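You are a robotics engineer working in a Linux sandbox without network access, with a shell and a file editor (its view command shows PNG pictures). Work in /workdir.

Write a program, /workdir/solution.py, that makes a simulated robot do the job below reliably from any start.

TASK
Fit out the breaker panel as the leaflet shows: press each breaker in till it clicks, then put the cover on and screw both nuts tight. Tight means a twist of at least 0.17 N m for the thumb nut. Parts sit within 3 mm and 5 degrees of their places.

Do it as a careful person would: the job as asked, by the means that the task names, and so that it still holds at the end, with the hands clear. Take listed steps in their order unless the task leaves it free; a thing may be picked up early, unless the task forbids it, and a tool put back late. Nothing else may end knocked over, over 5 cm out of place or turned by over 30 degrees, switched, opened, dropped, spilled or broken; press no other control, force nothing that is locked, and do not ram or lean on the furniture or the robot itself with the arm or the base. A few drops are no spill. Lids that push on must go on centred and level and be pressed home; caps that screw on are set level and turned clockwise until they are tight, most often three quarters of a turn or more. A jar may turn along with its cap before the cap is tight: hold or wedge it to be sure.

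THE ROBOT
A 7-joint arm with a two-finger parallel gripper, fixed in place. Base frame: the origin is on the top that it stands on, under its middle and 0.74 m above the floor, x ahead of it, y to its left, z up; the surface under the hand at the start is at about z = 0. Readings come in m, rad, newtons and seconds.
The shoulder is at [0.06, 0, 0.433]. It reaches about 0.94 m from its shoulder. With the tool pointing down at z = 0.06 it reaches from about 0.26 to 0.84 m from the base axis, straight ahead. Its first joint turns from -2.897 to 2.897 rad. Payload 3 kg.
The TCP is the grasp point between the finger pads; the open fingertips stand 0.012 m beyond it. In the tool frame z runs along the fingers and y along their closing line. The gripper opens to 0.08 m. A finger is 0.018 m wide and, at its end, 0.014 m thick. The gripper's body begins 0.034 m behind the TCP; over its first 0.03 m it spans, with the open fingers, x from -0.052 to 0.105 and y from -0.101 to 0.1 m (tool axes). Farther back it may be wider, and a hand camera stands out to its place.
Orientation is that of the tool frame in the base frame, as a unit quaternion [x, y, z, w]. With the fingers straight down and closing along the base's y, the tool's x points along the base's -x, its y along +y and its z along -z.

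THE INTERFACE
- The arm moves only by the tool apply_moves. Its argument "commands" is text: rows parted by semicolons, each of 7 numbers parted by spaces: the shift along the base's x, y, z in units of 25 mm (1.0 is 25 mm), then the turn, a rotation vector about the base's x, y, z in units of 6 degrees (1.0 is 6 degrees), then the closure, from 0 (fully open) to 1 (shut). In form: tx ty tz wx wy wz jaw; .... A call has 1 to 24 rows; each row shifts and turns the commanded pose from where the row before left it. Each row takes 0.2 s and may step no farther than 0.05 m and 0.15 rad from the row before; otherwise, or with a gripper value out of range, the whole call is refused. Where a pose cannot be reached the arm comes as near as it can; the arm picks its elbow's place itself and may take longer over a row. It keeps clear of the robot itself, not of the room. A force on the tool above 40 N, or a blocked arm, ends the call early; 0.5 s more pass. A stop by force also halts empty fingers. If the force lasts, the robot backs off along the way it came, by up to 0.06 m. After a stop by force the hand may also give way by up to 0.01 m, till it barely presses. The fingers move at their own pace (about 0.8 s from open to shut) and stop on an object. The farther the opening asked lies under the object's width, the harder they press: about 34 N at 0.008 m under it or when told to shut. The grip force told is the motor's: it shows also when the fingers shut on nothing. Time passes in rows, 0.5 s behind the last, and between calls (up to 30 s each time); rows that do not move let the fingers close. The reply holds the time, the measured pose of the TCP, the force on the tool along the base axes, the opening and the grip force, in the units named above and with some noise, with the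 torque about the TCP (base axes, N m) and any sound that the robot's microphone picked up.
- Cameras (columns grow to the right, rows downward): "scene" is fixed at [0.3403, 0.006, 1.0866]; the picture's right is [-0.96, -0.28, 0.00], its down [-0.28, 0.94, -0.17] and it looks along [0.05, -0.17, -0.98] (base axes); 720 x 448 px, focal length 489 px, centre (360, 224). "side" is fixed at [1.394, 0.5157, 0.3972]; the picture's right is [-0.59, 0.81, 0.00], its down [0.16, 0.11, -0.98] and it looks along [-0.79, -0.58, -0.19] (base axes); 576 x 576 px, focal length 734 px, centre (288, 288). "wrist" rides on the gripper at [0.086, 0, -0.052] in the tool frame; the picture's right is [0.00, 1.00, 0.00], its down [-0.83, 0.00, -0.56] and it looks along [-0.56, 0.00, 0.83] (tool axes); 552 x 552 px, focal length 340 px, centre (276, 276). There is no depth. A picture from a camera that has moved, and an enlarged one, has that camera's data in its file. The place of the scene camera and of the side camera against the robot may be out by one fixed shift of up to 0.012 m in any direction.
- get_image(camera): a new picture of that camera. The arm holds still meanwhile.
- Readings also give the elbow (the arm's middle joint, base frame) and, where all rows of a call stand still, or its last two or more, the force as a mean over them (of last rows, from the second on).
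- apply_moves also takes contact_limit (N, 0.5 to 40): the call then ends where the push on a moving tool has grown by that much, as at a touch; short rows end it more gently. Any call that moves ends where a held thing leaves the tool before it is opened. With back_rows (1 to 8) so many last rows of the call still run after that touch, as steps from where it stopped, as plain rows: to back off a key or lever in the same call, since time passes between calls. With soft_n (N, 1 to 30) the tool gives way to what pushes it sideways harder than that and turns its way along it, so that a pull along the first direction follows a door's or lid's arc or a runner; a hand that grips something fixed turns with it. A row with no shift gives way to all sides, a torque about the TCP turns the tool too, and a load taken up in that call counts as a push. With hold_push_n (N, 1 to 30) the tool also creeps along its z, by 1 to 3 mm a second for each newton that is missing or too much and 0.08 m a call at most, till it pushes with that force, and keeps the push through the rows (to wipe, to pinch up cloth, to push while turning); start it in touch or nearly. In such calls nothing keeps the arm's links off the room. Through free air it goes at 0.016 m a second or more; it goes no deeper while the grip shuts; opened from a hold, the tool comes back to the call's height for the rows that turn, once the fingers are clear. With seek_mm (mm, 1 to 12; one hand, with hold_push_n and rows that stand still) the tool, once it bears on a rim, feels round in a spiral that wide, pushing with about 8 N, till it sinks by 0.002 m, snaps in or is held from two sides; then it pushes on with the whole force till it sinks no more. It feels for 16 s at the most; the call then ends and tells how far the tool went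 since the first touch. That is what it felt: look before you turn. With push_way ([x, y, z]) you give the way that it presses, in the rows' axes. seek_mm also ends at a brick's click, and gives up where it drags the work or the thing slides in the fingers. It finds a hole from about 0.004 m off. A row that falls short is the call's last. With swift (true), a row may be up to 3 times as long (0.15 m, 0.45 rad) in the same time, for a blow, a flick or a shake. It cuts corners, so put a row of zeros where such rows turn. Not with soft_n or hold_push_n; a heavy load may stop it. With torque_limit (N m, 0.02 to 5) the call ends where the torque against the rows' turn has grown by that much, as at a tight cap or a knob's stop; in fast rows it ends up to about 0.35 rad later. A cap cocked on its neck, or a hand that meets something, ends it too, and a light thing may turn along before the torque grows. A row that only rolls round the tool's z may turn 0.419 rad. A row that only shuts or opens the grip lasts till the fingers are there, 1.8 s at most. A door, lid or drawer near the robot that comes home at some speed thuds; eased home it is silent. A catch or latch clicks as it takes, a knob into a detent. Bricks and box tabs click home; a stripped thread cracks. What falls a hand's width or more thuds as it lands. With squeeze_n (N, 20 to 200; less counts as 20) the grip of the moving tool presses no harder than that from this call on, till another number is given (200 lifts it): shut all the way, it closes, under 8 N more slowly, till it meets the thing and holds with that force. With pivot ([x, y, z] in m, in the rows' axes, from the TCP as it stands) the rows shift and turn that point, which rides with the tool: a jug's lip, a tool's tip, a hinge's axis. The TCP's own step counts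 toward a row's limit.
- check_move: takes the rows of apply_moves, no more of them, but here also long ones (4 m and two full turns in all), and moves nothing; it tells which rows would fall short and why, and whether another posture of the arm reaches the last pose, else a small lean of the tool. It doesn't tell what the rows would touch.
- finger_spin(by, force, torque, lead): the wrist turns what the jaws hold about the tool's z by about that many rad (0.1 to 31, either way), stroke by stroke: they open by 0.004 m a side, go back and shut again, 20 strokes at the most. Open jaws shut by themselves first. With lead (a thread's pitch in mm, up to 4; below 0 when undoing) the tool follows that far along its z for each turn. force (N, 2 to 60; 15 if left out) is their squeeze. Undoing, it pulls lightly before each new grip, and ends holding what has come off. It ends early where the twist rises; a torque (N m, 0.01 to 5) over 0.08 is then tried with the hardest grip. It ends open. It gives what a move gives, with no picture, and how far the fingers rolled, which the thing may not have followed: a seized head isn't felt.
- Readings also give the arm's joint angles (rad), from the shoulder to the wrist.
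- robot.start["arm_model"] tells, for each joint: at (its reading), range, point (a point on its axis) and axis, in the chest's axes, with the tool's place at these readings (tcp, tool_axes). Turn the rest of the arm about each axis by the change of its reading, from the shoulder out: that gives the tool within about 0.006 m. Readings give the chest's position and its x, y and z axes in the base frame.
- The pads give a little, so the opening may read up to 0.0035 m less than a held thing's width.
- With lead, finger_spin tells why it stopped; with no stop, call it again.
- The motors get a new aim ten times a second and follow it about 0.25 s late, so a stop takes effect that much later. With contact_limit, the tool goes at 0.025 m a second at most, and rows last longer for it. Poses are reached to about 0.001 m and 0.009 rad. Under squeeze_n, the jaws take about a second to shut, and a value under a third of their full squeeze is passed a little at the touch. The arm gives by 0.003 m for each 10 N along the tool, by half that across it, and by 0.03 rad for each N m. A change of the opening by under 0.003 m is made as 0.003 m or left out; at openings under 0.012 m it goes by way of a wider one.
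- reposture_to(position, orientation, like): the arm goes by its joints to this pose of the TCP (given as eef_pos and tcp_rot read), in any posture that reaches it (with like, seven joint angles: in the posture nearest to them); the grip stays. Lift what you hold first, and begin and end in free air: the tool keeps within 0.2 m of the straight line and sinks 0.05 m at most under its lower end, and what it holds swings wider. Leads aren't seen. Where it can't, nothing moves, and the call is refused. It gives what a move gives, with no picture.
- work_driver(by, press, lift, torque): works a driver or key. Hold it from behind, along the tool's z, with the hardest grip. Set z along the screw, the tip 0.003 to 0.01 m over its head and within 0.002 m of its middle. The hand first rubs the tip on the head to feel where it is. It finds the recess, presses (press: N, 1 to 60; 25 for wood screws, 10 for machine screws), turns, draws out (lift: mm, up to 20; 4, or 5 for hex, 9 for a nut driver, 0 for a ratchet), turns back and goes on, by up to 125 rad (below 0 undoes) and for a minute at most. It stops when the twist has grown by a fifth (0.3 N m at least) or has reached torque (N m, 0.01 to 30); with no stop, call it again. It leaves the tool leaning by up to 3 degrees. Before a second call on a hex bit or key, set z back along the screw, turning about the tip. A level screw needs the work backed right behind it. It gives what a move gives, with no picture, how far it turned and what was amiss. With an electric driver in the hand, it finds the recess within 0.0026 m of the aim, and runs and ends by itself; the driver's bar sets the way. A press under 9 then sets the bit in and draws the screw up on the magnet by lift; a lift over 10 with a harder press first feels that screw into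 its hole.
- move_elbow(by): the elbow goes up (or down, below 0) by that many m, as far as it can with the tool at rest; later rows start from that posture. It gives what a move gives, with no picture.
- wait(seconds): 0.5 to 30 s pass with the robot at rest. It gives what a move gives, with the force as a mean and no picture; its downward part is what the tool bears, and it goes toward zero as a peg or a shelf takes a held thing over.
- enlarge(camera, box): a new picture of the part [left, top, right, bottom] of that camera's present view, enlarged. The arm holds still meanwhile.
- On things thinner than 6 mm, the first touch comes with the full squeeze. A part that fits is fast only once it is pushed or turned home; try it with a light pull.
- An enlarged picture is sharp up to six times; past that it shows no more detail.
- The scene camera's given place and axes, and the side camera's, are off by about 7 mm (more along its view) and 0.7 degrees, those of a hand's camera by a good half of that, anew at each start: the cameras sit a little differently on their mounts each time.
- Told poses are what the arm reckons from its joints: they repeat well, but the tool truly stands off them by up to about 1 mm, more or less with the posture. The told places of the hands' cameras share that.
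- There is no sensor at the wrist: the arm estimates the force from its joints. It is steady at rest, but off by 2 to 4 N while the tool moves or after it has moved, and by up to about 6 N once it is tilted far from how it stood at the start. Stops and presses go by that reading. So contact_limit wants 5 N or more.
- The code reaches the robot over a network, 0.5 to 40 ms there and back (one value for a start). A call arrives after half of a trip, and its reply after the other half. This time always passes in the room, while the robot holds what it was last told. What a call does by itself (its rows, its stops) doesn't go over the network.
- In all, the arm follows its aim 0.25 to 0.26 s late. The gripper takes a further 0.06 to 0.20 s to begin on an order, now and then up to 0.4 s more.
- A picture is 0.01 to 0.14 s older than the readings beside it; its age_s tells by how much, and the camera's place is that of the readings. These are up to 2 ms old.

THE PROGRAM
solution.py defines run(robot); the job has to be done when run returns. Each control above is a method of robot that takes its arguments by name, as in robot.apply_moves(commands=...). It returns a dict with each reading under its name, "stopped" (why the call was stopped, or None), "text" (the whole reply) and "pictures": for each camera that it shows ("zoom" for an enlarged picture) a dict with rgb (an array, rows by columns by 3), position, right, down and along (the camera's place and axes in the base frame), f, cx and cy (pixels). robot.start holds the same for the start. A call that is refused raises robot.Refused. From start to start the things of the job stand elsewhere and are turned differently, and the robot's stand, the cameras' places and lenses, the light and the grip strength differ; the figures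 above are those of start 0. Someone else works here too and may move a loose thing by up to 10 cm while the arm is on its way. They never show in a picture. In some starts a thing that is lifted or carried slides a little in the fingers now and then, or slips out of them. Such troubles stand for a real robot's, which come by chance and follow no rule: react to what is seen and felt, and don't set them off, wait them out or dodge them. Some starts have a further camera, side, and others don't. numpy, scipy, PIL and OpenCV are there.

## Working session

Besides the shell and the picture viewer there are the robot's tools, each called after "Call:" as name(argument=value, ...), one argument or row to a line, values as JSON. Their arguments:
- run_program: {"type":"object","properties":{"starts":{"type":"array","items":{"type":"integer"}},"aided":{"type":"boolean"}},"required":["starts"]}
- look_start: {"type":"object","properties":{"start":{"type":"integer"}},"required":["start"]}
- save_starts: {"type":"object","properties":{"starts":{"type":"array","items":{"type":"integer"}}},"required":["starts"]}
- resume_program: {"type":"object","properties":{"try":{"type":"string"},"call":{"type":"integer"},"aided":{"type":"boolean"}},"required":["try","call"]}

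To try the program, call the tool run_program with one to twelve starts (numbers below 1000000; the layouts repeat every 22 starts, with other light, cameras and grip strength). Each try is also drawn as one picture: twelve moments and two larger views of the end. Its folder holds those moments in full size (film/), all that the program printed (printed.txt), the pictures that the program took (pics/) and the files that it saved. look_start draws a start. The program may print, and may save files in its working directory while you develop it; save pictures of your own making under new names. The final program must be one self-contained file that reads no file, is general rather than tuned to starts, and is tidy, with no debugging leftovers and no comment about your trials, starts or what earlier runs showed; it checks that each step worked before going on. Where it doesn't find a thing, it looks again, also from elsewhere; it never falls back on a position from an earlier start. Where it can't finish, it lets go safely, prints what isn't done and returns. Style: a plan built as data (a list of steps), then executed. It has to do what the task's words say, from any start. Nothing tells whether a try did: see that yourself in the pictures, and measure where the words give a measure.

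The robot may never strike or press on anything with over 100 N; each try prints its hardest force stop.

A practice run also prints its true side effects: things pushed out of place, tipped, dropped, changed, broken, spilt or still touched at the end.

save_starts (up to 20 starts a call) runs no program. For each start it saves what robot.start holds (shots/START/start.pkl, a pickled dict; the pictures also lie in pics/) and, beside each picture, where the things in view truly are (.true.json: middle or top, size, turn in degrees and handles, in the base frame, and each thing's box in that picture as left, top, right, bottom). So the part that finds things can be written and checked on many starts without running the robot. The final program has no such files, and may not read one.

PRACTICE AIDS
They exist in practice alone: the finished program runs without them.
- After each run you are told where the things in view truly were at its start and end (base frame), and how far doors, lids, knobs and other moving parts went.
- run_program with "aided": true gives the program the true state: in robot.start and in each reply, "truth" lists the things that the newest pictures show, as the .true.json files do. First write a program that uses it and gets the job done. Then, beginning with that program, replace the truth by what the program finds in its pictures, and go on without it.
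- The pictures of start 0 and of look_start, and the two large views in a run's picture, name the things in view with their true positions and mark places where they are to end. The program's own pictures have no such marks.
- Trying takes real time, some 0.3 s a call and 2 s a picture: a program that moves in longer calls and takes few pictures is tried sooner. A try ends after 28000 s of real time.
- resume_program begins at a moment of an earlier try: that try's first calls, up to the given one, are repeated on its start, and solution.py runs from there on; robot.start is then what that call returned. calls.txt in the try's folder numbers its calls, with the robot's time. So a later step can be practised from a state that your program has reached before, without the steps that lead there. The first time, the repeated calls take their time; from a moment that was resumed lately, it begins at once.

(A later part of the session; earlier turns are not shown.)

```bash
cd /workdir && wc -l src/*.py && cat src/a_head.py src/b_shapes.py
```

```text
   103 src/a_head.py
   137 src/b_shapes.py
   213 src/c_vision.py
    89 src/d_find.py
   173 src/e_arm.py
   175 src/f_hand.py
    63 src/g_grips.py
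   244 src/h_parts.py
   197 src/j_bench.py
   139 src/k_survey.py
   201 src/l_plan.py
   138 src/m_carry.py
   171 src/n_fit.py
    91 src/z_run.py
  2134 total
"""Fit out the breaker panel: press in six breakers, put the cover on, tighten two thumb nuts.

Lengths are metres and poses are 4 x 4 matrices. The wrist camera is calibrated on the panel,
every part is located by fitting an edge model of it to pictures, and every hand pose is checked
against a box model of the table top and a model of the arm before the arm goes there.
"""
from contextlib import suppress
from copy import copy
from dataclasses import dataclass, replace
from functools import cache
from itertools import combinations, product

import cv2
import numpy as np
from scipy.sparse.csgraph import dijkstra
from scipy.spatial import Delaunay
from scipy.spatial.transform import Rotation

MM = 0.001
DEG = np.pi / 180
X, Y, Z = np.eye(3)


class Trouble(Exception):
    """A step did not work."""


class Lost(Trouble):
    """A part is no longer known to be at the pose that it still has."""

    def __init__(self, part, how):
        super().__init__(f"the {part.kind} part {how}")
        self.part = part


# ---------------------------------------------------------------- poses

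def unit(v):
    return np.asarray(v, float) / np.linalg.norm(v)


def frame(position=(0, 0, 0), axes=None):
    pose = np.eye(4)
    pose[:3, 3] = position
    if axes is not None:
        pose[:3, :3] = axes
    return pose


def shift(x=0.0, y=0.0, z=0.0):
    return frame((x, y, z))


def turn(axis, angle):
    return frame(axes=Rotation.from_rotvec(np.asarray(axis, float) * angle).as_matrix())


def twist(six):
    """The pose made of a shift and a rotation vector."""
    return frame(six[:3], cv2.Rodrigues(np.asarray(six[3:], float))[0])


def flat(x, y, yaw, z=0.0):
    return shift(x, y, z) @ turn(Z, yaw)


def inverse(pose):
    return frame(-pose[:3, :3].T @ pose[:3, 3], pose[:3, :3].T)


def carry(pose, points):
    return np.asarray(points, float) @ pose[:3, :3].T + pose[:3, 3]


def rotation_vector(axes):
    return Rotation.from_matrix(axes).as_rotvec()


def apart(a, b):
    """Distance and angle between two poses."""
    cosine = (np.trace(a[:3, :3].T @ b[:3, :3]) - 1) / 2
    return np.linalg.norm(a[:3, 3] - b[:3, 3]), np.arccos(np.clip(cosine, -1, 1))


def near(a, b, distance, angle):
    off, askew = apart(a, b)
    return off <= distance and askew <= angle


def between(a, b, share):
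    swing = rotation_vector(b[:3, :3] @ a[:3, :3].T) * share
    return frame(a[:3, 3] + share * (b[:3, 3] - a[:3, 3]),
                 Rotation.from_rotvec(swing).as_matrix() @ a[:3, :3])


def heading(v):
    return np.arctan2(v[1], v[0])


def levelled(pose, z=0.0):
    return flat(*pose[:2, 3], heading(pose[:3, 0]), z)


# ---------------------------------------------------------------- the kit (figures in mm)

def box(x0, x1, y0, y1, z0, z1):
    return np.array([[x0, y0, z0], [x1, y1, z1]]) * MM


def corners(solid):
    return np.array(list(product(*np.transpose(solid))))


def line(a, b):
    return [np.array([a, b]) * MM]


def outline(points):
    points = np.array(points) * MM
    return list(np.stack([points, np.roll(points, -1, 0)], 1))


def rectangle(x0, x1, y0, y1, z):
    return outline([(x0, y0, z), (x1, y0, z), (x1, y1, z), (x0, y1, z)])


def ring(centre, radius, u=X, v=Y, sides=12):
    angles = np.arange(sides)[:, None] * 2 * np.pi / sides
    radius *= 1 + (np.pi / sides) ** 2 / 3
    return outline(np.array(centre) + radius * (np.cos(angles) * u + np.sin(angles) * v))


def uprights(xs, ys, z0, z1):
    return [line((x, y, z0), (x, y, z1))[0] for x in xs for y in ys]


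@dataclass
class Shape:
    edges: list                                  # what shows in a picture
    solids: list                                 # what hides edges
    hull: list                                   # what the hand keeps clear of
    rounded: int = 0                             # so many of the first edges are not sharp

    @property
    def middle(self):
        return (np.min(self.hull, (0, 1)) + np.max(self.hull, (0, 1))) / 2


PITCH = 25.4 * MM
TRAY_Z = 13.2 * MM
RIM_Z = 66.3 * MM
STUD_Z = 79.5 * MM
STUDS = {"front": (-80, -61), "back": (50, 61)}
SHOULDER_Z = 52 * MM
BREAKER_HEIGHT = 74 * MM
RIVETS = ((28, 22), (27, 44), (-12, 44), (-28, 20))
PLATE = 2 * MM
COVER_REST = box(-118, 118, -55, 55, -18, 0)
COVER_REST_Z = 18 * MM
HANDLE_Y = -52 * MM
STICKER = (45, 105.2, -68.9, -40.8)
NUT_RADIUS = 12.1 * MM
NUT_HEIGHT = 14 * MM
NUT_GRIP = 15.5 * MM     # the TCP over the foot of a nut that is turned


def panel_shape():
    edges = (rectangle(-119, 119, -78, 78, 66.3) + rectangle(-116, 116, -75, 75, 66.3)
             + rectangle(-119, 119, -78, 78, 0) + rectangle(-100.2, 100.2, 17.8, 32.2, 13.4)
             + rectangle(-39.8, 89.8, -65.9, -57.1, 17) + rectangle(-101.7, 101.7, 45.7, 62.1, 3.6))
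    solids = [box(-119, 119, -78, -75, 0, 66.3), box(-119, 119, 75, 78, 0, 66.3),
              box(-119, -116, -78, 78, 0, 66.3), box(116, 119, -78, 78, 0, 66.3),
              box(-119, 119, -78, 78, -5, 3.6), box(-39.8, 89.8, -65.9, -57.1, 0, 17)]
    solids += [box(-108, 108, -43, -38.5, 0, 20), box(-108, 108, 38.5, 43, 0, 20),
               box(-108, -102, -43, 43, 0, 20), box(102, 108, -43, 43, 0, 20)]
    hull = solids[:4] + [box(-119, 119, -78, 78, 0, 23), box(-141, 141, -12, 12, 0, 2), box(-136, 136, -5, 5, 0, 4.7)]
    for x in (np.arange(8) - 3.5) * PITCH / MM:
        solids.append(box(x - 1.3, x + 1.3, 17, 33, 0, 23))
    for x, y in STUDS.values():
        inner, outer = np.sign(y) * 52, np.sign(y) * 75
        edges += rectangle(x - 11, x + 11, inner, outer, 66.3) + ring((x, y, 79.5), 2)
        fittings = [box(x - 11, x + 11, *sorted((inner, outer)), 64, 66.3),
                    box(x - 2.7, x + 2.7, y - 2.7, y + 2.7, 60, 79.3)]
        solids += fittings
        hull += fittings
    return Shape(edges, solids, hull)


def breaker_shape(poles):
    """Origin under the middle, x across, y towards the bus bar, z towards the toggle."""
    half = poles * 12.7 - 0.45
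    toggle = poles * 12.7 - 8.7
    solids = [box(-half, half, -38, 38, 0, 52), box(-half, half, -22, 22, 52, 64.7),
              box(-toggle, toggle, -3, 5, 64.7, 74)]
    side = half - 0.15
    rounded = (rectangle(-side, side, -37.8, 37.8, 51.8) + rectangle(-side, side, -37.8, 37.8, 1.6)
               + uprights((-side, side), (-37.8, 37.8), 3, 52)
               + rectangle(-side, side, -21.9, 21.9, 64.5) + uprights((-side, side), (-21.9, 21.9), 52, 64))
    sharp = [line((-half, y, 52), (half, y, 52))[0] for y in (-22, 22)]
    for x, (y, z) in product((-half - 0.1, half + 0.1), RIVETS):
        sharp += ring((x, y, z), 2.15, Y, Z)
    return Shape(rounded + sharp, solids, solids, len(rounded))


def cover_shape():
    edges = (rectangle(-120.9, 120.9, -79.9, 79.9, 2) + rectangle(-103, 103, -23.7, 23.7, 2)
             + rectangle(-101.2, 101.2, 26.6, 39.7, 2) + rectangle(*STICKER, 2)
             + rectangle(-19.6, 19.6, -57.7, -46.3, 23.4) + uprights((-19.6, 19.6), (-57.7, -46.3), 4, 22))
    for x, y in STUDS.values():
        edges += ring((x, y, 2), 3.6)
    solids = [box(-121, 121, -80, -23.7, 0, 2), box(-121, 121, 23.7, 80, 0, 2),
              box(-121, -103, -80, 80, 0, 2), box(103, 121, -80, 80, 0, 2), box(-20, 20, -58, -46, 0, 24)]
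    return Shape(edges, solids, [box(-121, 121, -80, 80, 0, 2), solids[-1]])


def nut_shape():
    edges = ring((0, 0, 14), 12, sides=24) + ring((0, 0, 14), 3.3) + ring((0, 0, 4), 12, sides=24) + ring((0, 0, 0), 3.3)
    solids = [box(-x, x, -y, y, 4, 14) for x, y in ((11.7, 3.2), (10.5, 6), (8.6, 8.6), (6, 10.5), (3.2, 11.7))]
    return Shape(edges, solids + [box(-4.8, 4.8, -4.8, 4.8, 0, 4)], [box(-12.5, 12.5, -12.5, 12.5, 0, 14)])


def leaflet_shape():
    """The printed face, x across it and y up it from the middle of its foot."""
    edges = rectangle(-210, 210, 0, 303, 0) + rectangle(-202, 202, 7, 273, 0) + line((-202, 140, 0), (202, 140, 0))
    for x in (-101, 0, 101):
        edges += line((x, 7, 0), (x, 273, 0))
    return Shape(edges, [box(-210, 210, 0, 303, -3, 0)], [box(-214, 214, -4, 307, -150, 4)])


LEAFLET = leaflet_shape()
LEAFLET_LEAN = turn(X, 60 * DEG)
PANEL = panel_shape()
COVER = cover_shape()
NUT = nut_shape()
POLES = {"red": 2, "yellow": 2, "green": 1, "blue": 1}
BREAKERS = {colour: breaker_shape(poles) for colour, poles in POLES.items()}
SHAPES = {**BREAKERS, "cover": COVER, "nut": NUT}
KIT = {"red": 1, "yellow": 1, "green": 2, "blue": 2, "cover": 1, "nut": 2}
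```

```bash
cd /workdir && cat src/e_arm.py src/f_hand.py
```

```text
# ---------------------------------------------------------------- clearances and the arm's geometry

FAR = 40 * MM            # clearances are not told apart beyond this
FULL_GAP = 80 * MM
TIP = 12 * MM            # the fingertips beyond the TCP
CAMERA = shift(0.0864, 0, -0.052) @ turn(Y, -34.22 * DEG) @ turn(Z, np.pi / 2)
DOWN = turn(Y, np.pi)    # fingers straight down, the camera on the base's -x side
PALM = [box(-21, 21, -102, 102, -70, -35), box(-25, 25, -104, 106, -135, -70), box(-46, 46, -46, 46, -170, -100),
        box(-45, 45, -92, 0, -150, -105), box(-53, -29, -18, 18, -84, -45), box(74, 108, -16, 16, -86, -48),
        box(25, 80, -10, 10, -102, -72)]
FIXTURES = [box(-1500, 1500, -1500, 1500, -100, 0), box(-1500, 1500, -1500, 1500, 930, 1000),     # table, cameras
            box(-210, 152, -122, 236, 0, 103), box(-100, 138, -100, 100, 100, 245),                # pedestal, foot
            box(-15, 135, -75, 75, 245, 500), box(-205, -125, 155, 235, 100, 1000)]                # column, pole


def fingers(gap, widest=None):
    """The two fingers at this gap, or all that they sweep between it and the widest."""
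    inner, outer = gap / MM / 2, (widest or gap) / MM / 2
    return [box(-half, half, *sorted((side * (inner + near_side), side * (outer + far_side))), z0, z1)
            for side in (-1, 1) for half, near_side, far_side, z0, z1 in
            ((9, 0, 14.5, -7, 9), (6.5, 0, 14.5, 9, TIP / MM), (10.5, 8, 26, -35, -7))]


def spread(solids):
    """Boxes as poses of their middles and half sizes."""
    solids = np.asarray(solids)
    poses = np.tile(np.eye(4), (len(solids), 1, 1))
    poses[:, :3, 3] = solids.mean(1)
    return poses, (solids[:, 1] - solids[:, 0]) / 2


class Obstacles:
    """Boxes in the room, given as (pose, boxes)."""

    def __init__(self, things):
        self.poses = np.concatenate([pose @ spread(solids)[0] for pose, solids in things])
        self.half = np.concatenate([spread(solids)[1] for _, solids in things])

    def distances(self, points):
        local = np.einsum("nki,kij->nkj", points[:, None] - self.poses[:, :3, 3], self.poses[:, :3, :3])
        return np.linalg.norm(np.maximum(np.abs(local) - self.half, 0), axis=2)

    def clearance(self, poses, solids, grip=np.eye(4)):
        """For each pose, how far at least the boxes that ride on it stay from the obstacles."""
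        poses = np.reshape(poses, (-1, 4, 4))
        if len(poses) > 400:
            return np.concatenate([self.clearance(poses[k:k + 400], solids, grip) for k in range(0, len(poses), 400)])
        own, half = spread(solids)
        riding = (poses[:, None] @ (grip @ own)).reshape(-1, 4, 4)
        half = np.tile(half, (len(poses), 1))
        mine, theirs = np.nonzero(self.distances(riding[:, :3, 3]) < np.linalg.norm(half, axis=1)[:, None] + FAR)
        a, b, back = half[mine], self.half[theirs], riding[mine, :3, :3].transpose(0, 2, 1)
        axes = back @ self.poses[theirs, :3, :3]
        gone = np.einsum("nij,nj->ni", back, self.poses[theirs, :3, 3] - riding[mine, :3, 3])
        size = np.abs(axes)
        gaps = [np.abs(gone) - a - np.einsum("nij,nj->ni", size, b),
                np.abs(np.einsum("nij,ni->nj", axes, gone)) - b - np.einsum("nij,ni->nj", size, a)]
        for i, j, k in ((0, 1, 2), (1, 2, 0), (2, 0, 1)):
            reach = (a[:, [j]] * size[:, k] + a[:, [k]] * size[:, j]
                     + np.roll(b, -1, 1) * np.roll(size[:, i], -2, 1) + np.roll(b, -2, 1) * np.roll(size[:, i], -1, 1))
            gap = np.abs(gone[:, [k]] * axes[:, j] - gone[:, [j]] * axes[:, k]) - reach
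            length = np.sqrt(np.maximum(1 - axes[:, i] ** 2, 1e-9))
            gaps.append(np.where(length > 0.01, gap / length, -1))
        result = np.full(len(poses), FAR)
        np.minimum.at(result, mine // len(own), np.hstack(gaps).max(1))
        return result


class Arm:
    """Forward and inverse kinematics, for many postures at a time."""

    def __init__(self, start):
        model = start["arm_model"]
        chest = frame(start["chest position"], np.transpose(start["chest axes"]))
        self.rest = np.array(model["at"])
        self.low, self.high = np.transpose(model["range"]) + [[0.1], [-0.1]]
        self.low[3] = 0.62      # short of the outstretched elbow
        self.points = carry(chest, model["point"])
        self.axes = np.array([unit(chest[:3, :3] @ axis) for axis in model["axis"]])
        self.tool = chest @ frame(model["tcp"], Rotation.from_matrix(np.transpose(model["tool_axes"])).as_matrix())
        elbow, wrist, flange = self.points[[3, 4, 6]]
        hinge, forearm, side, spindle = self.axes[3:]
        head = flange + (wrist - flange) @ spindle * spindle
        balls = [(3, elbow + k * hinge, 0.07) for k in (-0.05, 0.05)]
        balls += [(4, wrist - k * forearm, 0.065) for k in (0.36, 0.29, 0.22)]
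        balls += [(4, wrist - k * forearm + 0.07 * side, 0.058) for k in (0.15, 0.08, 0)]
        balls += [(5, wrist, 0.06), (5, (wrist + head) / 2, 0.058)]
        balls += [(5, head + k * spindle, 0.052) for k in (-0.04, 0.03)]
        self.ball_links, self.ball_centres, self.ball_radii = map(np.array, zip(*balls))

    def links(self, joints):
        changes = np.reshape(joints, (-1, 7)) - self.rest
        turns = Rotation.from_rotvec((changes[..., None] * self.axes).reshape(-1, 3)).as_matrix().reshape(-1, 7, 3, 3)
        links = np.tile(np.eye(4), (len(changes), 7, 1, 1))
        links[..., :3, :3] = turns
        links[..., :3, 3] = self.points - np.einsum("nkij,kj->nki", turns, self.points)
        for k in range(1, 7):
            links[:, k] = links[:, k - 1] @ links[:, k]
        return links

    def tools(self, joints):
        return self.links(joints)[:, 6] @ self.tool

    def clearance(self, joints, obstacles):
        links = self.links(joints)[:, self.ball_links]
        centres = np.einsum("nkij,kj->nki", links[..., :3, :3], self.ball_centres) + links[..., :3, 3]
        gaps = obstacles.distances(centres.reshape(-1, 3)).min(1).reshape(len(links), -1) - self.ball_radii
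        return gaps.min(1)

    def spare_reach(self, tools):
        """How much farther the wrist could be from the shoulder, at these poses of the tool."""
        shoulder, elbow, wrist = self.points[[1, 3, 4]]
        lever = carry(inverse(self.tool), wrist)
        x, y, z = np.einsum("nji,nj->in", tools[:, :3, :3], shoulder - tools[:, :3, 3])
        needed = np.hypot(np.hypot(x, y) - np.hypot(*lever[:2]), z - lever[2])
        return np.linalg.norm(elbow - shoulder) + np.linalg.norm(wrist - elbow) - needed

    def strain(self, joints):
        """How awkward postures are: near a stop, or with the elbow swung out."""
        room = np.minimum(joints - self.low, self.high - joints)
        return (np.maximum(1 - room / 0.35, 0) ** 2).sum(-1) + 0.6 * joints[..., 2] ** 2

    def solve(self, goals, seeds, steps=60, relax=1.0):
        """Postures for the goals, and whether each is reached; relax draws them to easy ones."""
        joints = np.array(seeds, float).reshape(-1, 7)
        goals = np.reshape(goals, (-1, 4, 4))
        for step in range(steps + 1):
            links = self.links(joints)
            tools = links[:, 6] @ self.tool
            swing = rotation_vector(goals[:, :3, :3] @ tools[:, :3, :3].transpose(0, 2, 1))
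            error = np.hstack([goals[:, :3, 3] - tools[:, :3, 3], 0.25 * swing])
            if step == steps:
                return joints, np.linalg.norm(error, axis=1) < 0.5 * MM
            axes = np.einsum("nkij,kj->nki", links[..., :3, :3], self.axes)
            points = np.einsum("nkij,kj->nki", links[..., :3, :3], self.points) + links[..., :3, 3]
            slopes = np.dstack([np.cross(axes, tools[:, None, :3, 3] - points), 0.25 * axes])
            wish = 0.3 * (np.maximum(self.low + 0.35 - joints, 0) - np.maximum(joints - self.high + 0.35, 0))
            wish[:, 2] -= 0.1 * joints[:, 2]
            wish *= relax * (step < steps - 12)
            free = np.ones_like(joints)
            for _ in range(2):
                moving = slopes * free[..., None]
                rest = error - np.einsum("nki,nk->ni", moving, wish)
                square = moving.transpose(0, 2, 1) @ moving + 1e-4 * np.eye(6)
                change = free * wish + (moving @ np.linalg.solve(square, rest[..., None]))[..., 0]
                free *= ~((joints <= self.low) & (change < 0) | (joints >= self.high) & (change > 0))
            change /= np.maximum(np.abs(change).max(1, keepdims=True) / 0.35, 1)
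            joints = np.clip(joints + change, self.low, self.high)

    def postures(self, goals, obstacles, room=15 * MM, onward=()):
        """The easiest clear posture for each goal and its strain, which is infinite where there is none.

        Each of the onward lists holds poses that must lie a small move of the joints away.
        """
        goals = np.reshape(goals, (-1, 4, 4))
        seeds = np.array([(-0.2 * roll, 0.3, 0, 2.2, roll, bend, spin) for spin in (-2.3, 0.7)
                          for roll, bend in ((0, 0.4), (-1.4, 0.9), (1.4, 0.9), (-2.6, 0.3), (2.6, 0.3))])
        count, seeds = len(seeds), np.tile(seeds, (len(goals), 1, 1))
        wrists = goals[:, :3, 3] - 0.2 * goals[:, :3, 2] - self.points[0]
        seeds[..., 0] += np.arctan2(wrists[:, 1], wrists[:, 0])[:, None]
        joints, reached = self.solve(np.repeat(goals, count, 0), seeds, 50)
        strain = np.where(reached & (self.clearance(joints, obstacles) > room), self.strain(joints), np.inf)
        for poses in onward:
            some = np.flatnonzero(np.isfinite(strain))
            if len(some):
                ends, reached = self.solve(np.asarray(poses)[some // count], joints[some], 14, 0)
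                change = np.abs(ends - joints[some]).max(1)
                reached &= (change < 0.8) & (self.clearance(ends, obstacles) > room)
                strain[some] += np.where(reached, 3 * np.maximum(change - 0.3, 0), np.inf)
        strain = strain.reshape(-1, count)
        return joints.reshape(-1, count, 7)[np.arange(len(goals)), strain.argmin(1)], strain.min(1)


# ---------------------------------------------------------------- moving and looking

HOVER = 75 * MM          # this far back from a grip, the wrist camera looks right at it
ROOM = 25 * MM           # kept round the arm on its longer ways
LOAD_ROOM = 12 * MM      # and round what it carries
GIVE = 0.33 * MM         # of the arm for each newton


@dataclass
class Load:
    part: object
    pose: np.ndarray     # in the tool's frame
    taken: object        # the hold by which it was picked up


class Hand:
    """The robot's controls in terms of poses."""

    def __init__(self, robot):
        self.robot = robot
        self.arm = Arm(robot.start)
        self.random = np.random.default_rng(0)
        self.mount = np.eye(4)      # the wrist camera's true place against its told one
        self.closure = 0.0
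        self.load = None
        self.clicks = 0
        self.note(robot.start)
        told = View(robot.start["pictures"]["wrist"]).told @ inverse(CAMERA)
        self.bias = shift(*self.pose[:3, 3] - told[:3, 3])      # between the camera's told place and the tool's

    def note(self, reply):
        self.reply = reply
        self.pose = frame(reply["eef_pos"], Rotation.from_quat(reply["tcp_rot"]).as_matrix())
        self.joints = np.array(reply["joint angles"], float)
        self.gap = float(reply["finger_gap"])
        self.force = np.array(reply["ft_force"], float)
        sounds = reply.get("text", "").partition("heard:")[2].partition("\n")[0]
        self.clicks += "snap" in sounds or "click" in sounds
        return reply.get("stopped")

    def check(self, reply):
        """Note a reply and make sure that the load is still held; tells why the call was stopped, if it was."""
        stopped = self.note(reply)
        if self.load and stopped:
            self.note(self.robot.wait(seconds=0.6))
        if self.load and ("left the tool" in (stopped or "") or self.gap < self.load.taken.grip.width - 6 * MM):
            load, self.load = self.load, None
            load.part.pose = self.pose @ load.pose
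            raise Lost(load.part, "has fallen")
        return stopped

    def send(self, steps, **options):
        """Run rows, each a shift and a rotation vector; tells why they were stopped, if they were."""
        rows = [" ".join(f"{value:.4f}" for value in (*step[:3] / (25 * MM), *step[3:] / (6 * DEG), self.closure))
                for step in steps]
        for first in range(0, len(rows), 24):
            stopped = self.check(self.robot.apply_moves(commands="; ".join(rows[first:first + 24]), **options))
            if stopped:
                return stopped
        return None

    def move(self, goal, stride=15 * MM, **options):
        """Go straight to the goal."""
        way = offset(self.pose, goal)
        count = int(max(np.linalg.norm(way[:3]) / stride, np.linalg.norm(way[3:]) / 0.08)) + 1
        return self.send([way / count] * count + [np.zeros(6)], **options)

    def lower(self, goal, stride):
        """Go to the goal or till something is touched; tells how high over the goal the tool then is."""
        for _ in range(3):
            before = self.pose
            if not self.move(goal, stride, contact_limit=6) or near(self.pose, before, 2 * MM, 1) or near(self.pose, goal, 4 * MM, 1):
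                break
        return self.pose[2, 3] - goal[2, 3]

    def ease(self):
        """Rise by as much as the arm has given under its push."""
        self.send([np.r_[max(self.force[2], 0) * GIVE * Z, 0, 0, 0], np.zeros(6)])

    def open(self, gap=FULL_GAP):
        self.closure = float(np.clip(1 - gap / FULL_GAP, 0, 1))
        self.load = None
        self.send([np.zeros(6)] * 3)

    def shut(self, squeeze=200):
        self.closure = 1.0
        self.send([np.zeros(6)] * 4, squeeze_n=squeeze)

    def clearance(self, joints, obstacles):
        tools = self.arm.tools(joints)
        room = np.minimum(self.arm.clearance(joints, obstacles), obstacles.clearance(tools, PALM + fingers(self.gap)))
        if self.load:
            room = np.minimum(room, obstacles.clearance(tools, self.load.part.shape.hull, self.load.pose) * ROOM / LOAD_ROOM)
        return room

    def route(self, goal, obstacles):
        """Postures from here to the goal posture, with clear ways between them."""
        ends = np.array([self.joints, goal])
        tools, tight = self.arm.tools(ends), self.clearance(ends, obstacles)
        inward = -np.c_[tools[:, :2, 3], np.zeros(2)]
        raised = [self.arm.solve([shift(*(rise * Z + pull * way)) @ tool for tool, way in zip(tools, inward)], ends, 20, 0)[0]
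                  for rise, pull in ((0.04, 0), (0.1, 0), (0.1, 0.1), (0.2, 0.1), (0.3, -0.2), (0.02, 0), (0.065, 0))]
        shares = self.random.random((40, 1))
        scattered = [a + shares * (b - a) + self.random.normal(0, 0.2, (40, 7)) * self.random.random((40, 1)) * 2
                     for a, b in raised[1:4:2]]
        direct = [self.arm.solve([shift(z=rise) @ between(*tools, share) for share in (0.25, 0.5, 0.75)],
                                 np.linspace(*ends, 5)[1:4], 20, 0)[0] for rise in (0, 0.015, 0.04)]
        nodes = np.clip(np.concatenate(raised + direct + scattered), self.arm.low, self.arm.high)
        nodes = np.concatenate([ends, nodes[self.clearance(nodes, obstacles) > min(ROOM, tight.min())]])
        lengths = 0.2 + np.linalg.norm((nodes[:, None] - nodes) * [1, 1.5, 1, 1, 0.5, 0.5, 0.3], axis=2)
        if self.load:      # is carried low, as it may fall
            lengths *= 1 + 12 * np.maximum(self.arm.tools((nodes[:, None] + nodes) / 2)[:, 2, 3] - 0.1, 0).reshape(lengths.shape)
        clear = {}

        def passable(a, b):
            if (a, b) not in clear:
                way = np.linspace(nodes[a], nodes[b], int(np.abs(nodes[b] - nodes[a]).max() / 0.03) + 2)
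                gone = np.linalg.norm(self.arm.tools(way)[:, None, :3, 3] - tools[:, :3, 3], axis=2)
                needed = np.minimum(ROOM, (tight - 2 * MM + 0.08 * gone).min(1))
                clear[a, b] = (self.clearance(way, obstacles) > needed).all()
            lengths[a, b] *= clear[a, b]
            return clear[a, b]

        for _ in range(400):
            before, path = dijkstra(lengths, indices=0, return_predecessors=True)[1], [1]
            while path[0] > 0:
                path.insert(0, before[path[0]])
            if path[0] < 0:
                break
            if all(passable(a, b) for a, b in zip(path, path[1:])):
                return nodes[path]
        raise Trouble("no clear way for the arm")

    def reposture(self, joints, halvings=4):
        """Go to a posture that is not far off, in smaller steps where the arm declines that."""
        tool = self.arm.tools(joints)[0]
        try:
            stopped = self.check(self.robot.reposture_to(position=tool[:3, 3].tolist(), like=joints.tolist(),
                                                         orientation=Rotation.from_matrix(tool[:3, :3]).as_quat().tolist()))
        except self.robot.Refused as refusal:
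            dbg('Refused', halvings, self.joints, joints) if halvings < 3 else None
            if not halvings:
                raise Trouble(f"the arm declines its way: {refusal}") from None
            self.reposture((self.joints + joints) / 2, halvings - 1)
            return self.reposture(joints, halvings - 1)
        if stopped:
            raise Trouble(f"the arm was stopped on its way: {stopped}")

    def travel(self, goal, obstacles):
        """Go to a posture round the obstacles."""
        path = self.route(goal, obstacles)
        for a, b in zip(path, path[1:]):
            for joints in np.linspace(a, b, int((np.abs(b - a) / [0.5, 0.5, 0.5, 0.5, 1, 1, 1.5]).max()) + 2)[1:]:
                self.reposture(joints)

    def view(self, picture):
        """A picture from the wrist, which also tells the tool's pose more finely than the readings do."""
        view = View(picture)
        view.told = self.bias @ view.told
        view.pose = view.told @ self.mount
        self.pose = view.told @ inverse(CAMERA)
        view.blinds = [(self.pose, [solid + [[-1.5 * MM], [1.5 * MM]] for solid in fingers(self.gap)])]
        return view

    def look(self):
        return self.view(self.robot.get_image(camera="wrist")["pictures"]["wrist"])

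    def zoom(self, wide, point, size):
        """An enlargement of the wide view, of a square of this size round a point."""
        half = np.clip(size / 2 * wide.scale(point), wide.size[0] / 12, wide.size.min() / 2)
        middle = np.clip(wide.project(point), half, wide.size - half)
        square = [int(round(value)) for value in (*(middle - half), *(middle + half))]
        return self.view(self.robot.enlarge(camera="wrist", box=square)["pictures"]["zoom"])
```

```bash
cd /workdir && cat src/c_vision.py src/d_find.py src/g_grips.py
```

```text
# ---------------------------------------------------------------- pictures and edge fitting

def hidden(points, eye, solids):
    """Which points lie behind one of the boxes, seen from the eye."""
    solids = np.asarray(solids) + [[0.3 * MM], [-0.3 * MM]]
    way = eye - points
    way[np.abs(way) < 1e-9] = 1e-9
    enter, leave = 0.0, 1.0
    for k in range(3):
        low, high = ((solids[:, side, k, None] - points[:, k]) / way[:, k] for side in (0, 1))
        enter, leave = np.maximum(enter, np.minimum(low, high)), np.minimum(leave, np.maximum(low, high))
    return (enter < leave).any(0)


def ramp(value, low, high):
    return np.clip((value - low) / (high - low), 0, 1)


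class View:
    """A picture, its camera, and the things that block its sight as (pose, boxes)."""

    def __init__(self, picture):
        self.rgb = np.asarray(picture["rgb"])
        self.size = np.array(self.rgb.shape[1::-1])
        self.focal = float(picture["f"])
        self.centre = np.array([picture["cx"], picture["cy"]], float)
        axes = np.array([picture["right"], picture["down"], picture["along"]]).T
        self.told = frame(picture["position"], Rotation.from_matrix(axes).as_matrix())
        self.pose = self.told
        self.blinds = []
        smooth = cv2.GaussianBlur(self.rgb.astype(np.float32), (0, 0), 0.7)
        self.tone = np.sqrt(smooth + 8)
        red, green, blue = np.log(smooth + 12).transpose(2, 0, 1)
        # Lightness, red against blue, and green against both: a colour cast only shifts these.
        self.tint = np.dstack([(red + green + blue) / 3, red - blue, 2 * green - red - blue])

    @property
    def eye(self):
        return self.pose[:3, 3]

    def within(self, pose):
        """The same view, told in the frame of a pose."""
        moved = copy(self)
        moved.pose = inverse(pose) @ self.pose
        moved.blinds = [(inverse(pose) @ place, solids) for place, solids in self.blinds]
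        return moved

    def project(self, points):
        local = carry(inverse(self.pose), points)
        return self.centre + self.focal * local[..., :2] / np.maximum(local[..., 2:], 1e-4)

    def on_level(self, pixels, z):
        pixels = np.asarray(pixels, float)
        rays = np.concatenate([(pixels - self.centre) / self.focal, np.ones(pixels.shape[:-1] + (1,))], -1)
        rays = rays @ self.pose[:3, :3].T
        return self.eye + rays * (z - self.eye[2]) / np.minimum(rays[..., 2:], -1e-3)

    def scale(self, point):
        """Pixels to the metre at that point."""
        return self.focal / max((point - self.eye) @ self.pose[:3, 2], 0.02)

    def shows(self, points, blinds=(), border=2):
        pixels = self.project(points)
        seen = ((pixels > border) & (pixels < self.size - border)).all(-1)
        for pose, solids in [*self.blinds, *blinds]:
            back = inverse(pose)
            seen &= ~hidden(carry(back, points), carry(back, self.eye), solids)
        return seen

    def read(self, image, pixels, smoothing=cv2.INTER_LINEAR):
        grid = np.clip(np.asarray(pixels) - 0.5, -10, 10000).astype(np.float32)
        grid = grid if grid.ndim == 3 else grid[:, None]
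        values = cv2.remap(image, grid[..., 0], grid[..., 1], smoothing, borderMode=cv2.BORDER_REPLICATE)
        return values if np.ndim(pixels) == 3 else values[:, 0]


def match_edges(view, shape, pose, reach, blinds):
    """Points on the model's visible edges with the picture's edge that lies within reach of each."""
    edges = carry(pose, shape.edges)
    ends = view.project(edges)
    counts = np.clip(np.linalg.norm(ends[:, 1] - ends[:, 0], axis=1) / 4, 1, 70).astype(int)
    which = np.repeat(np.arange(len(edges)), counts)
    share = np.concatenate([(np.arange(n) + 0.5) / n for n in counts])[:, None]
    span = edges[which, 1] - edges[which, 0]
    points = edges[which, 0] + share * span
    seen = view.shows(points, [(pose, shape.solids), *blinds], reach + 2)
    points, span, rounded = points[seen], span[seen], which[seen] < shape.rounded
    if len(points) < 8:
        return None
    pixels = view.project(points)
    along = view.project(points + 1e-3 * span) - pixels
    along /= np.linalg.norm(along, axis=1, keepdims=True) + 1e-12
    across = along[:, ::-1] * [-1, 1]
    steps = np.arange(-reach - 1, reach + 1.01, 0.5)
    track = pixels[:, None] + steps[:, None] * across[:, None]
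    profile = sum(view.read(view.tone, track + side * along[:, None], cv2.INTER_CUBIC) for side in (-1.3, 0, 1.3))
    slope = np.linalg.norm(profile[:, 2:] - profile[:, :-2], axis=2) / 3
    inner, steps = slope[:, 1:-1], steps[2:-2]
    merit = np.sqrt(inner) * np.exp(-(steps / reach) ** 2) * (inner >= slope[:, :-2]) * (inner > slope[:, 2:])
    best, rows = merit.argmax(1), np.arange(len(points))
    before, peak, after = slope[rows, best], slope[rows, best + 1], slope[rows, best + 2]
    aside = steps[best] + np.clip(0.25 * (before - after) / np.minimum(before - 2 * peak + after, -1e-6), -0.5, 0.5)
    weight = ramp(peak, 0.1, 0.45) * (merit.max(1) > 0)
    model, eye = carry(inverse(pose), points), carry(inverse(pose), view.eye)
    # Where a rounded edge is not an outline, its place in the picture depends on the light.
    trust = np.where(rounded & hidden(model + 0.03 * (model - eye), eye, shape.solids), 0.1, 1)
    return model, pixels + aside[:, None] * across, across, weight, trust


def edge_errors(view, pose, matches):
    """Misses in pixels, and how they change as the thing or the camera shifts and turns."""
    model, found, across = matches[:3]
    points = carry(pose, model)
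    local = carry(inverse(view.pose), points)
    flat_on = local[:, :2] / local[:, 2:]
    miss = ((view.centre + view.focal * flat_on - found) * across).sum(1)
    pull = np.column_stack([across, -(across * flat_on).sum(1)]) * view.focal / local[:, 2:]
    in_base = pull @ view.pose[:3, :3].T
    return (miss, np.hstack([in_base, np.cross(points - pose[:3, 3], in_base)]),
            -np.hstack([pull, np.cross(local, pull)]))


def nudged(pose, six):
    """The pose shifted and turned about its own origin, along the base's axes."""
    return frame(pose[:3, 3] + six[:3], twist(six)[:3, :3] @ pose[:3, :3])


def offset(pose, goal):
    """The shift and turn that nudge a pose onto the goal."""
    return np.r_[goal[:3, 3] - pose[:3, 3], rotation_vector(goal[:3, :3] @ pose[:3, :3].T)]


@dataclass
class Fit:
    pose: np.ndarray
    support: float = 0.0     # share of the visible model edges that the picture confirms
    points: int = 0


def leeway(slide, spin, rise=0.3 * MM, tilt=0.2 * DEG):
    return np.array([slide, slide, rise, tilt, tilt, spin])


def fit(views, shape, start, slack, blinds=(), reach=4 * MM, first=None):
    """Move a model onto the edges in the pictures; slack is how far the start may be off."""
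    change, result = np.zeros(6) if first is None else offset(start, first), Fit(start)
    for share in (1, 0.7, 0.45, 0.3, 0.2, 0.1, 0):
        pose = nudged(start, change)
        reaches = [np.clip(round(share * reach * v.scale(pose[:3, 3])), 2, 30) for v in views]
        found = [(v, r, match_edges(v, shape, pose, r, blinds)) for v, r in zip(views, reaches)]
        found = [entry for entry in found if entry[2]]
        if not found:
            return Fit(start)
        for _ in range(3):
            normal, pull, hits = np.diag(4 / slack ** 2), 4 * change / slack ** 2, []
            for view, pixels, matches in found:
                miss, by_pose, _ = edge_errors(view, nudged(start, change), matches)
                weight = matches[3] * matches[4] / (1 + (miss / (0.3 * pixels)) ** 2)
                normal = normal + by_pose.T @ (by_pose * weight[:, None])
                pull = pull + by_pose.T @ (weight * miss)
                hits.append(matches[3] * (np.abs(miss) < max(0.9, 0.4 * MM * view.scale(pose[:3, 3]))))
            change = change - np.linalg.solve(normal, pull)
        hits = np.concatenate(hits)
        result = Fit(nudged(start, change), hits.mean(), len(hits))
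    return result


def best_fit(fits):
    return max(fits, key=lambda result: result.support * min(result.points, 100), default=Fit(np.eye(4)))


def search(views, shape, start, slack, blinds=(), hops=(9, 6, 3)):
    """Like fit, with fresh tries round the best one, since edges lie side by side."""
    best = fit(views, shape, start, slack, blinds, hops[0] * MM)
    for hop in np.array(hops) * MM:
        ways = [way * side for way in best.pose[:3, :3].T for side in (-1, 1) if np.abs(way) @ slack[:3] > hop / 2]
        if best.support < 0.9:
            best = best_fit([best, *(fit(views, shape, start, slack, blinds, 0.7 * hop, shift(*hop * way) @ best.pose)
                                     for way in ways)])
    return best


def calibrate(views, panel):
    """The wrist camera's place on its mount and the panel's pose, from views of the panel; and how many agree."""
    stiffness = 4 / np.r_[leeway(0.05, 0.2, 1.5 * MM, 0.2 * DEG), [6 * MM] * 2, 12 * MM, [0.6 * DEG] * 3,
                          np.tile([0.1 * MM] * 3 + [0.02 * DEG] * 3, len(views))] ** 2
    state, fits = np.zeros(len(stiffness)), [Fit(panel)] * len(views)
    matches = [None] * len(views)
    for _ in range(2):
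        for k, view in enumerate(views):
            view.pose = view.told @ twist(state[6:12])
            if fits[k].support < 0.82:
                again = search([view], PANEL, nudged(panel, state[:6]), leeway(0.03, 0.1, 0.012, 1 * DEG))
                if again.support > fits[k].support and again.points > 150:
                    fits[k], matches[k] = again, match_edges(view, PANEL, again.pose, 2, ())
        good = [k for k, each in enumerate(fits) if each.support > max(0.6, 0.87 * best_fit(fits).support)]
        for spread in (30, 10, 3, 1, 0.5, 0.5, 0.5):
            normal, pull = np.diag(stiffness), stiffness * state
            for k in good:
                own = slice(12 + 6 * k, 18 + 6 * k)
                views[k].pose = views[k].told @ twist(state[6:12] + state[own])
                miss, by_pose, by_camera = edge_errors(views[k], nudged(panel, state[:6]), matches[k])
                slopes = np.zeros((len(miss), len(state)))
                slopes[:, :6], slopes[:, 6:12], slopes[:, own] = by_pose, by_camera, by_camera
                weight = matches[k][3] / (1 + (miss / spread) ** 2)
                normal += slopes.T @ (slopes * weight[:, None])
                pull += slopes.T @ (weight * miss)
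            state -= np.linalg.solve(normal, pull)
    for view in views:
        view.pose = view.told @ twist(state[6:12])
    return twist(state[6:12]), nudged(panel, state[:6]), len(good)


# ---------------------------------------------------------------- finding things

LIGHT, WARM, GREEN = range(3)


def likely_places(view, z, centre, size, merit, count):
    """The best poses on a level for a pattern; merit(patch) scores it from the mean tints of rectangles."""
    step = 4 * MM
    ticks = np.arange(-size / 2, size / 2, step)
    grid = np.dstack([*np.meshgrid(ticks, ticks), np.zeros((len(ticks),) * 2)])
    found = []
    for yaw in np.arange(0, 360, 4) * DEG:
        level = flat(centre[0], centre[1], yaw, z)
        pixels = view.project(carry(level, grid))
        plan = view.read(view.tint, pixels)

        def patch(x0, x1, y0, y1):
            mean = cv2.blur(plan, (int((x1 - x0) * MM / step) | 1, int((y1 - y0) * MM / step) | 1))
            return np.roll(mean, (-round((y0 + y1) / 2 * MM / step), -round((x0 + x1) / 2 * MM / step)), (0, 1))

        score = np.where(((pixels > 0) & (pixels < view.size)).all(-1), merit(patch), -9)
        for _ in range(2):
            row, column = np.unravel_index(score.argmax(), score.shape)
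            found.append((score[row, column], level @ shift(ticks[column], ticks[row], -z)))
            score[max(row - 10, 0):row + 10, max(column - 10, 0):column + 10] = -9
    places = []
    for _, pose in sorted(found, key=lambda entry: -entry[0]):
        if len(places) < count and not any(near(pose, other, 15 * MM, 15 * DEG) for other in places):
            places.append(pose)
    return places


def panel_merit(patch):
    """A copper strip on a dark tray."""
    scores = []
    for x0, x1 in ((-98, -32), (-32, 32), (32, 98)):
        strip, tray, rail = patch(x0, x1, 20, 30), patch(x0, x1, -16, 12), patch(x0, x1, 37, 43)
        scores.append(np.minimum(strip[..., WARM] - np.maximum(tray[..., WARM], rail[..., WARM]), 0.6)
                      + 0.3 * np.clip(strip[..., LIGHT] - tray[..., LIGHT], -1, 0.5)
                      + 0.3 * np.clip(patch(x0, x1, -70, -46)[..., LIGHT] - tray[..., LIGHT], -1, 0.3))
    ends = np.maximum(patch(-118, -106, 20, 30)[..., WARM], patch(106, 118, 20, 30)[..., WARM])
    return np.mean(scores, 0) + 0.5 * np.min(scores, 0) + 0.3 * np.minimum(patch(-98, 98, 20, 30)[..., WARM] - ends, 0.5)


def cover_merit(patch):
    """A grey plate with a yellow sticker, a black handle and a white strip."""
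    plate = (patch(-110, -30, -72, -32) + patch(-110, 110, 46, 74)) / 2
    sticker, handle, strip = patch(50, 100, -65, -45), patch(-16, 16, -57, -47), patch(-98, 98, 29, 37)
    return (np.minimum(sticker[..., GREEN] - plate[..., GREEN], 0.7)
            + 0.5 * np.minimum(sticker[..., WARM] - plate[..., WARM], 1)
            + np.minimum(plate[..., LIGHT] - handle[..., LIGHT], 0.5)
            + 1.5 * np.minimum(strip[..., LIGHT] - plate[..., LIGHT], 0.3)
            - np.abs(strip[..., WARM] - plate[..., WARM]) / 2)


def find_panel(view):
    centre = view.on_level(view.centre, 0)
    places = likely_places(view, TRAY_Z, centre, 1.5, panel_merit, 5)
    return best_fit(fit([view], PANEL, place @ shift(x), leeway(0.03, 0.1, 8 * MM, 0.7 * DEG), reach=7 * MM)
                    for place in places for x in (-8 * MM, 0, 8 * MM))


def find_cover(view, around, blinds):
    places = likely_places(view, COVER_REST_Z + PLATE, around, 0.9, cover_merit, 4)
    slack = leeway(0.03, 0.1, 3 * MM, 1 * DEG)
    rough = best_fit(fit([view], COVER, place @ shift(z=COVER_REST_Z), slack, blinds, 8 * MM) for place in places)
    return search([view], COVER, rough.pose, slack, blinds, (14, 7, 3)) if rough.support > 0.4 else rough


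def find_leaflet(views, panel):
    """The leaflet behind the panel, by its eight dark drawings on light paper."""
    middles = np.array([(x, y, 0) for x in (-152, -51, 51, 152) for y in (58, 196)]) * MM
    drawings = middles[:, None] + np.array([(-22, 0, 0), (0, 0, 0), (22, 0, 0), (0, -14, 0), (0, 14, 0)]) * MM
    paper = middles[:, None] + np.array([(-25, -44, 0), (20, -44, 0), (-20, 45, 0), (-46, -30, 0), (46, 30, 0)]) * MM
    poses = np.array([panel @ flat(x, y, yaw) @ LEAFLET_LEAN for x, y, yaw in product(
        np.arange(-0.24, 0.24, 0.012), np.arange(0.09, 0.3, 0.008), np.arange(-24, 25, 3) * DEG)])
    spots = np.einsum("nij,kj->nki", poses[:, :3, :3], np.r_[paper, drawings].reshape(-1, 3)) + poses[:, None, :3, 3]
    score = np.zeros(len(poses))
    for view in views:
        pixels = view.project(spots)
        light = view.read(cv2.GaussianBlur(view.tint[..., LIGHT], (0, 0), 2), pixels).reshape(len(poses), 2, 8, -1).mean(3)
        inside = ((pixels > 0) & (pixels < view.size)).reshape(len(poses), 2, 8, -1).all((1, 3))
        score += (np.clip(light[:, 0] - light[:, 1], -0.4, 0.4) * inside).sum(1)
    slack, blinds = leeway(0.03, 0.1, 3 * MM), [(panel, PANEL.solids[:5])]
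    rough = best_fit(fit(views, LEAFLET, poses[k], slack, blinds, 8 * MM) for k in np.argsort(-score)[:6])
    rough = search(views, LEAFLET, rough.pose, slack, blinds, (14, 7))
    return best_fit(search(views, LEAFLET, rough.pose @ shift(x), slack, blinds, (7,)) for x in (-0.101, 0, 0.101))


# ---------------------------------------------------------------- grips

@dataclass
class Grip:
    pose: np.ndarray     # of the tool, in the part's frame
    width: float
    cost: float = 0.0
    play: float = 14 * MM

    @property
    def opening(self):
        return min(self.width + self.play, FULL_GAP)

    @property
    def hand(self):
        return PALM + fingers(self.width, self.opening)


def pinches(shape, solid, axis, middle, step, turns=10, penalty=0.0, room=1.4 * MM):
    """Grips on the two faces of a box across one axis, with the pads well on them and the hand clear of the part."""
    others = [k for k in range(3) if k != axis]
    centre, width = solid.mean(0), solid[1, axis] - solid[0, axis]
    ticks = [centre[k] + step * np.arange(-n, n + 1) for k in others
             for n in [int(((solid[1, k] - solid[0, k]) / 2 + 3 * MM) / step)]]
    places = np.tile(centre, (len(ticks[0]) * len(ticks[1]), 1))
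    places[:, others] = list(product(*ticks))
    closing, first = np.eye(3)[axis], np.eye(3)[others[0]]
    axes = [np.array([np.cross(side * closing, along), side * closing, along]).T for side in (-1, 1)
            for along in (turn(closing, angle * DEG)[:3, :3] @ first for angle in range(0, 360, turns))]
    poses = np.array([frame(place, each) for place in places for each in axes])
    pad = np.array([(x, 0, z) for x in np.linspace(-7.5, 7.5, 6) for z in np.linspace(-6, 10, 6)]) * MM
    spots = np.einsum("nij,kj->nki", poses[:, :3, :3], pad) + poses[:, None, :3, 3]
    share = ((spots > solid[0]) & (spots < solid[1])).all(2).mean(1)
    lever = np.linalg.norm((poses[:, :3, 3] - middle)[:, others], axis=1)
    cost = penalty + 1.5 * (1 - share) + 15 * lever
    keep = np.flatnonzero(share >= 0.4)
    hand = PALM + fingers(width + 3 * MM, Grip(np.eye(4), width).opening)
    keep = keep[Obstacles([(np.eye(4), shape.hull)]).clearance(poses[keep], hand) > room]
    return [Grip(poses[k], width, cost[k]) for k in keep]


@cache
def grips(kind):
    """All ways to hold a loose part of this kind."""
    if kind == "nut":
        ways = [(yaw, lean, back) for yaw in range(0, 360, 10) for lean in range(-30, 31, 5) for back in (5.5, 7.5, 10, 12)]
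        ways += [(yaw, side * lean, back) for yaw in range(0, 360, 15) for lean in range(40, 181, 10) for side in (-1, 1)
                 for back in (5.5, 7.5, 9.5)]
        return [Grip(shift(z=9 * MM) @ turn(Z, yaw * DEG) @ turn(Y, lean * DEG) @ shift(z=back * MM) @ DOWN, 2 * NUT_RADIUS,
                     min(lean ** 2 / 600, 2) + 0.1 * (back - 5.5) + 0.5 * (back > 11)) for yaw, lean, back in ways]
    if kind == "cover":
        handle, middle = COVER.solids[-1], np.array([0, HANDLE_Y, 0.012])
        return [grip for axis in (0, 1) for grip in pinches(COVER, handle, axis, middle, 2.5 * MM, 10, 1 - axis, 3 * MM)]
    shape, middle = BREAKERS[kind], np.array([0, 0, 0.03])
    half = shape.solids[0][1, 0] / MM
    found = pinches(shape, box(-half, half, -22, 22, 52, 65), 1, middle, 2.5 * MM)
    found += pinches(shape, box(-half, half, -38, 38, 3, 51), 1, middle, 6 * MM, 15, 1.5)
    found += pinches(shape, box(-half, half, -38, 38, 3, 52), 0, middle, 10 * MM, 15, 0.3)
    for y0, y1, top in ((-36, -22, 52), (22, 36, 52), (-22, -3, 65), (5, 22, 65)):
        found += pinches(shape, box(-half, half, y0, y1, 0, top), 2, middle, 4 * MM, 15, 0.3)
    return found
```

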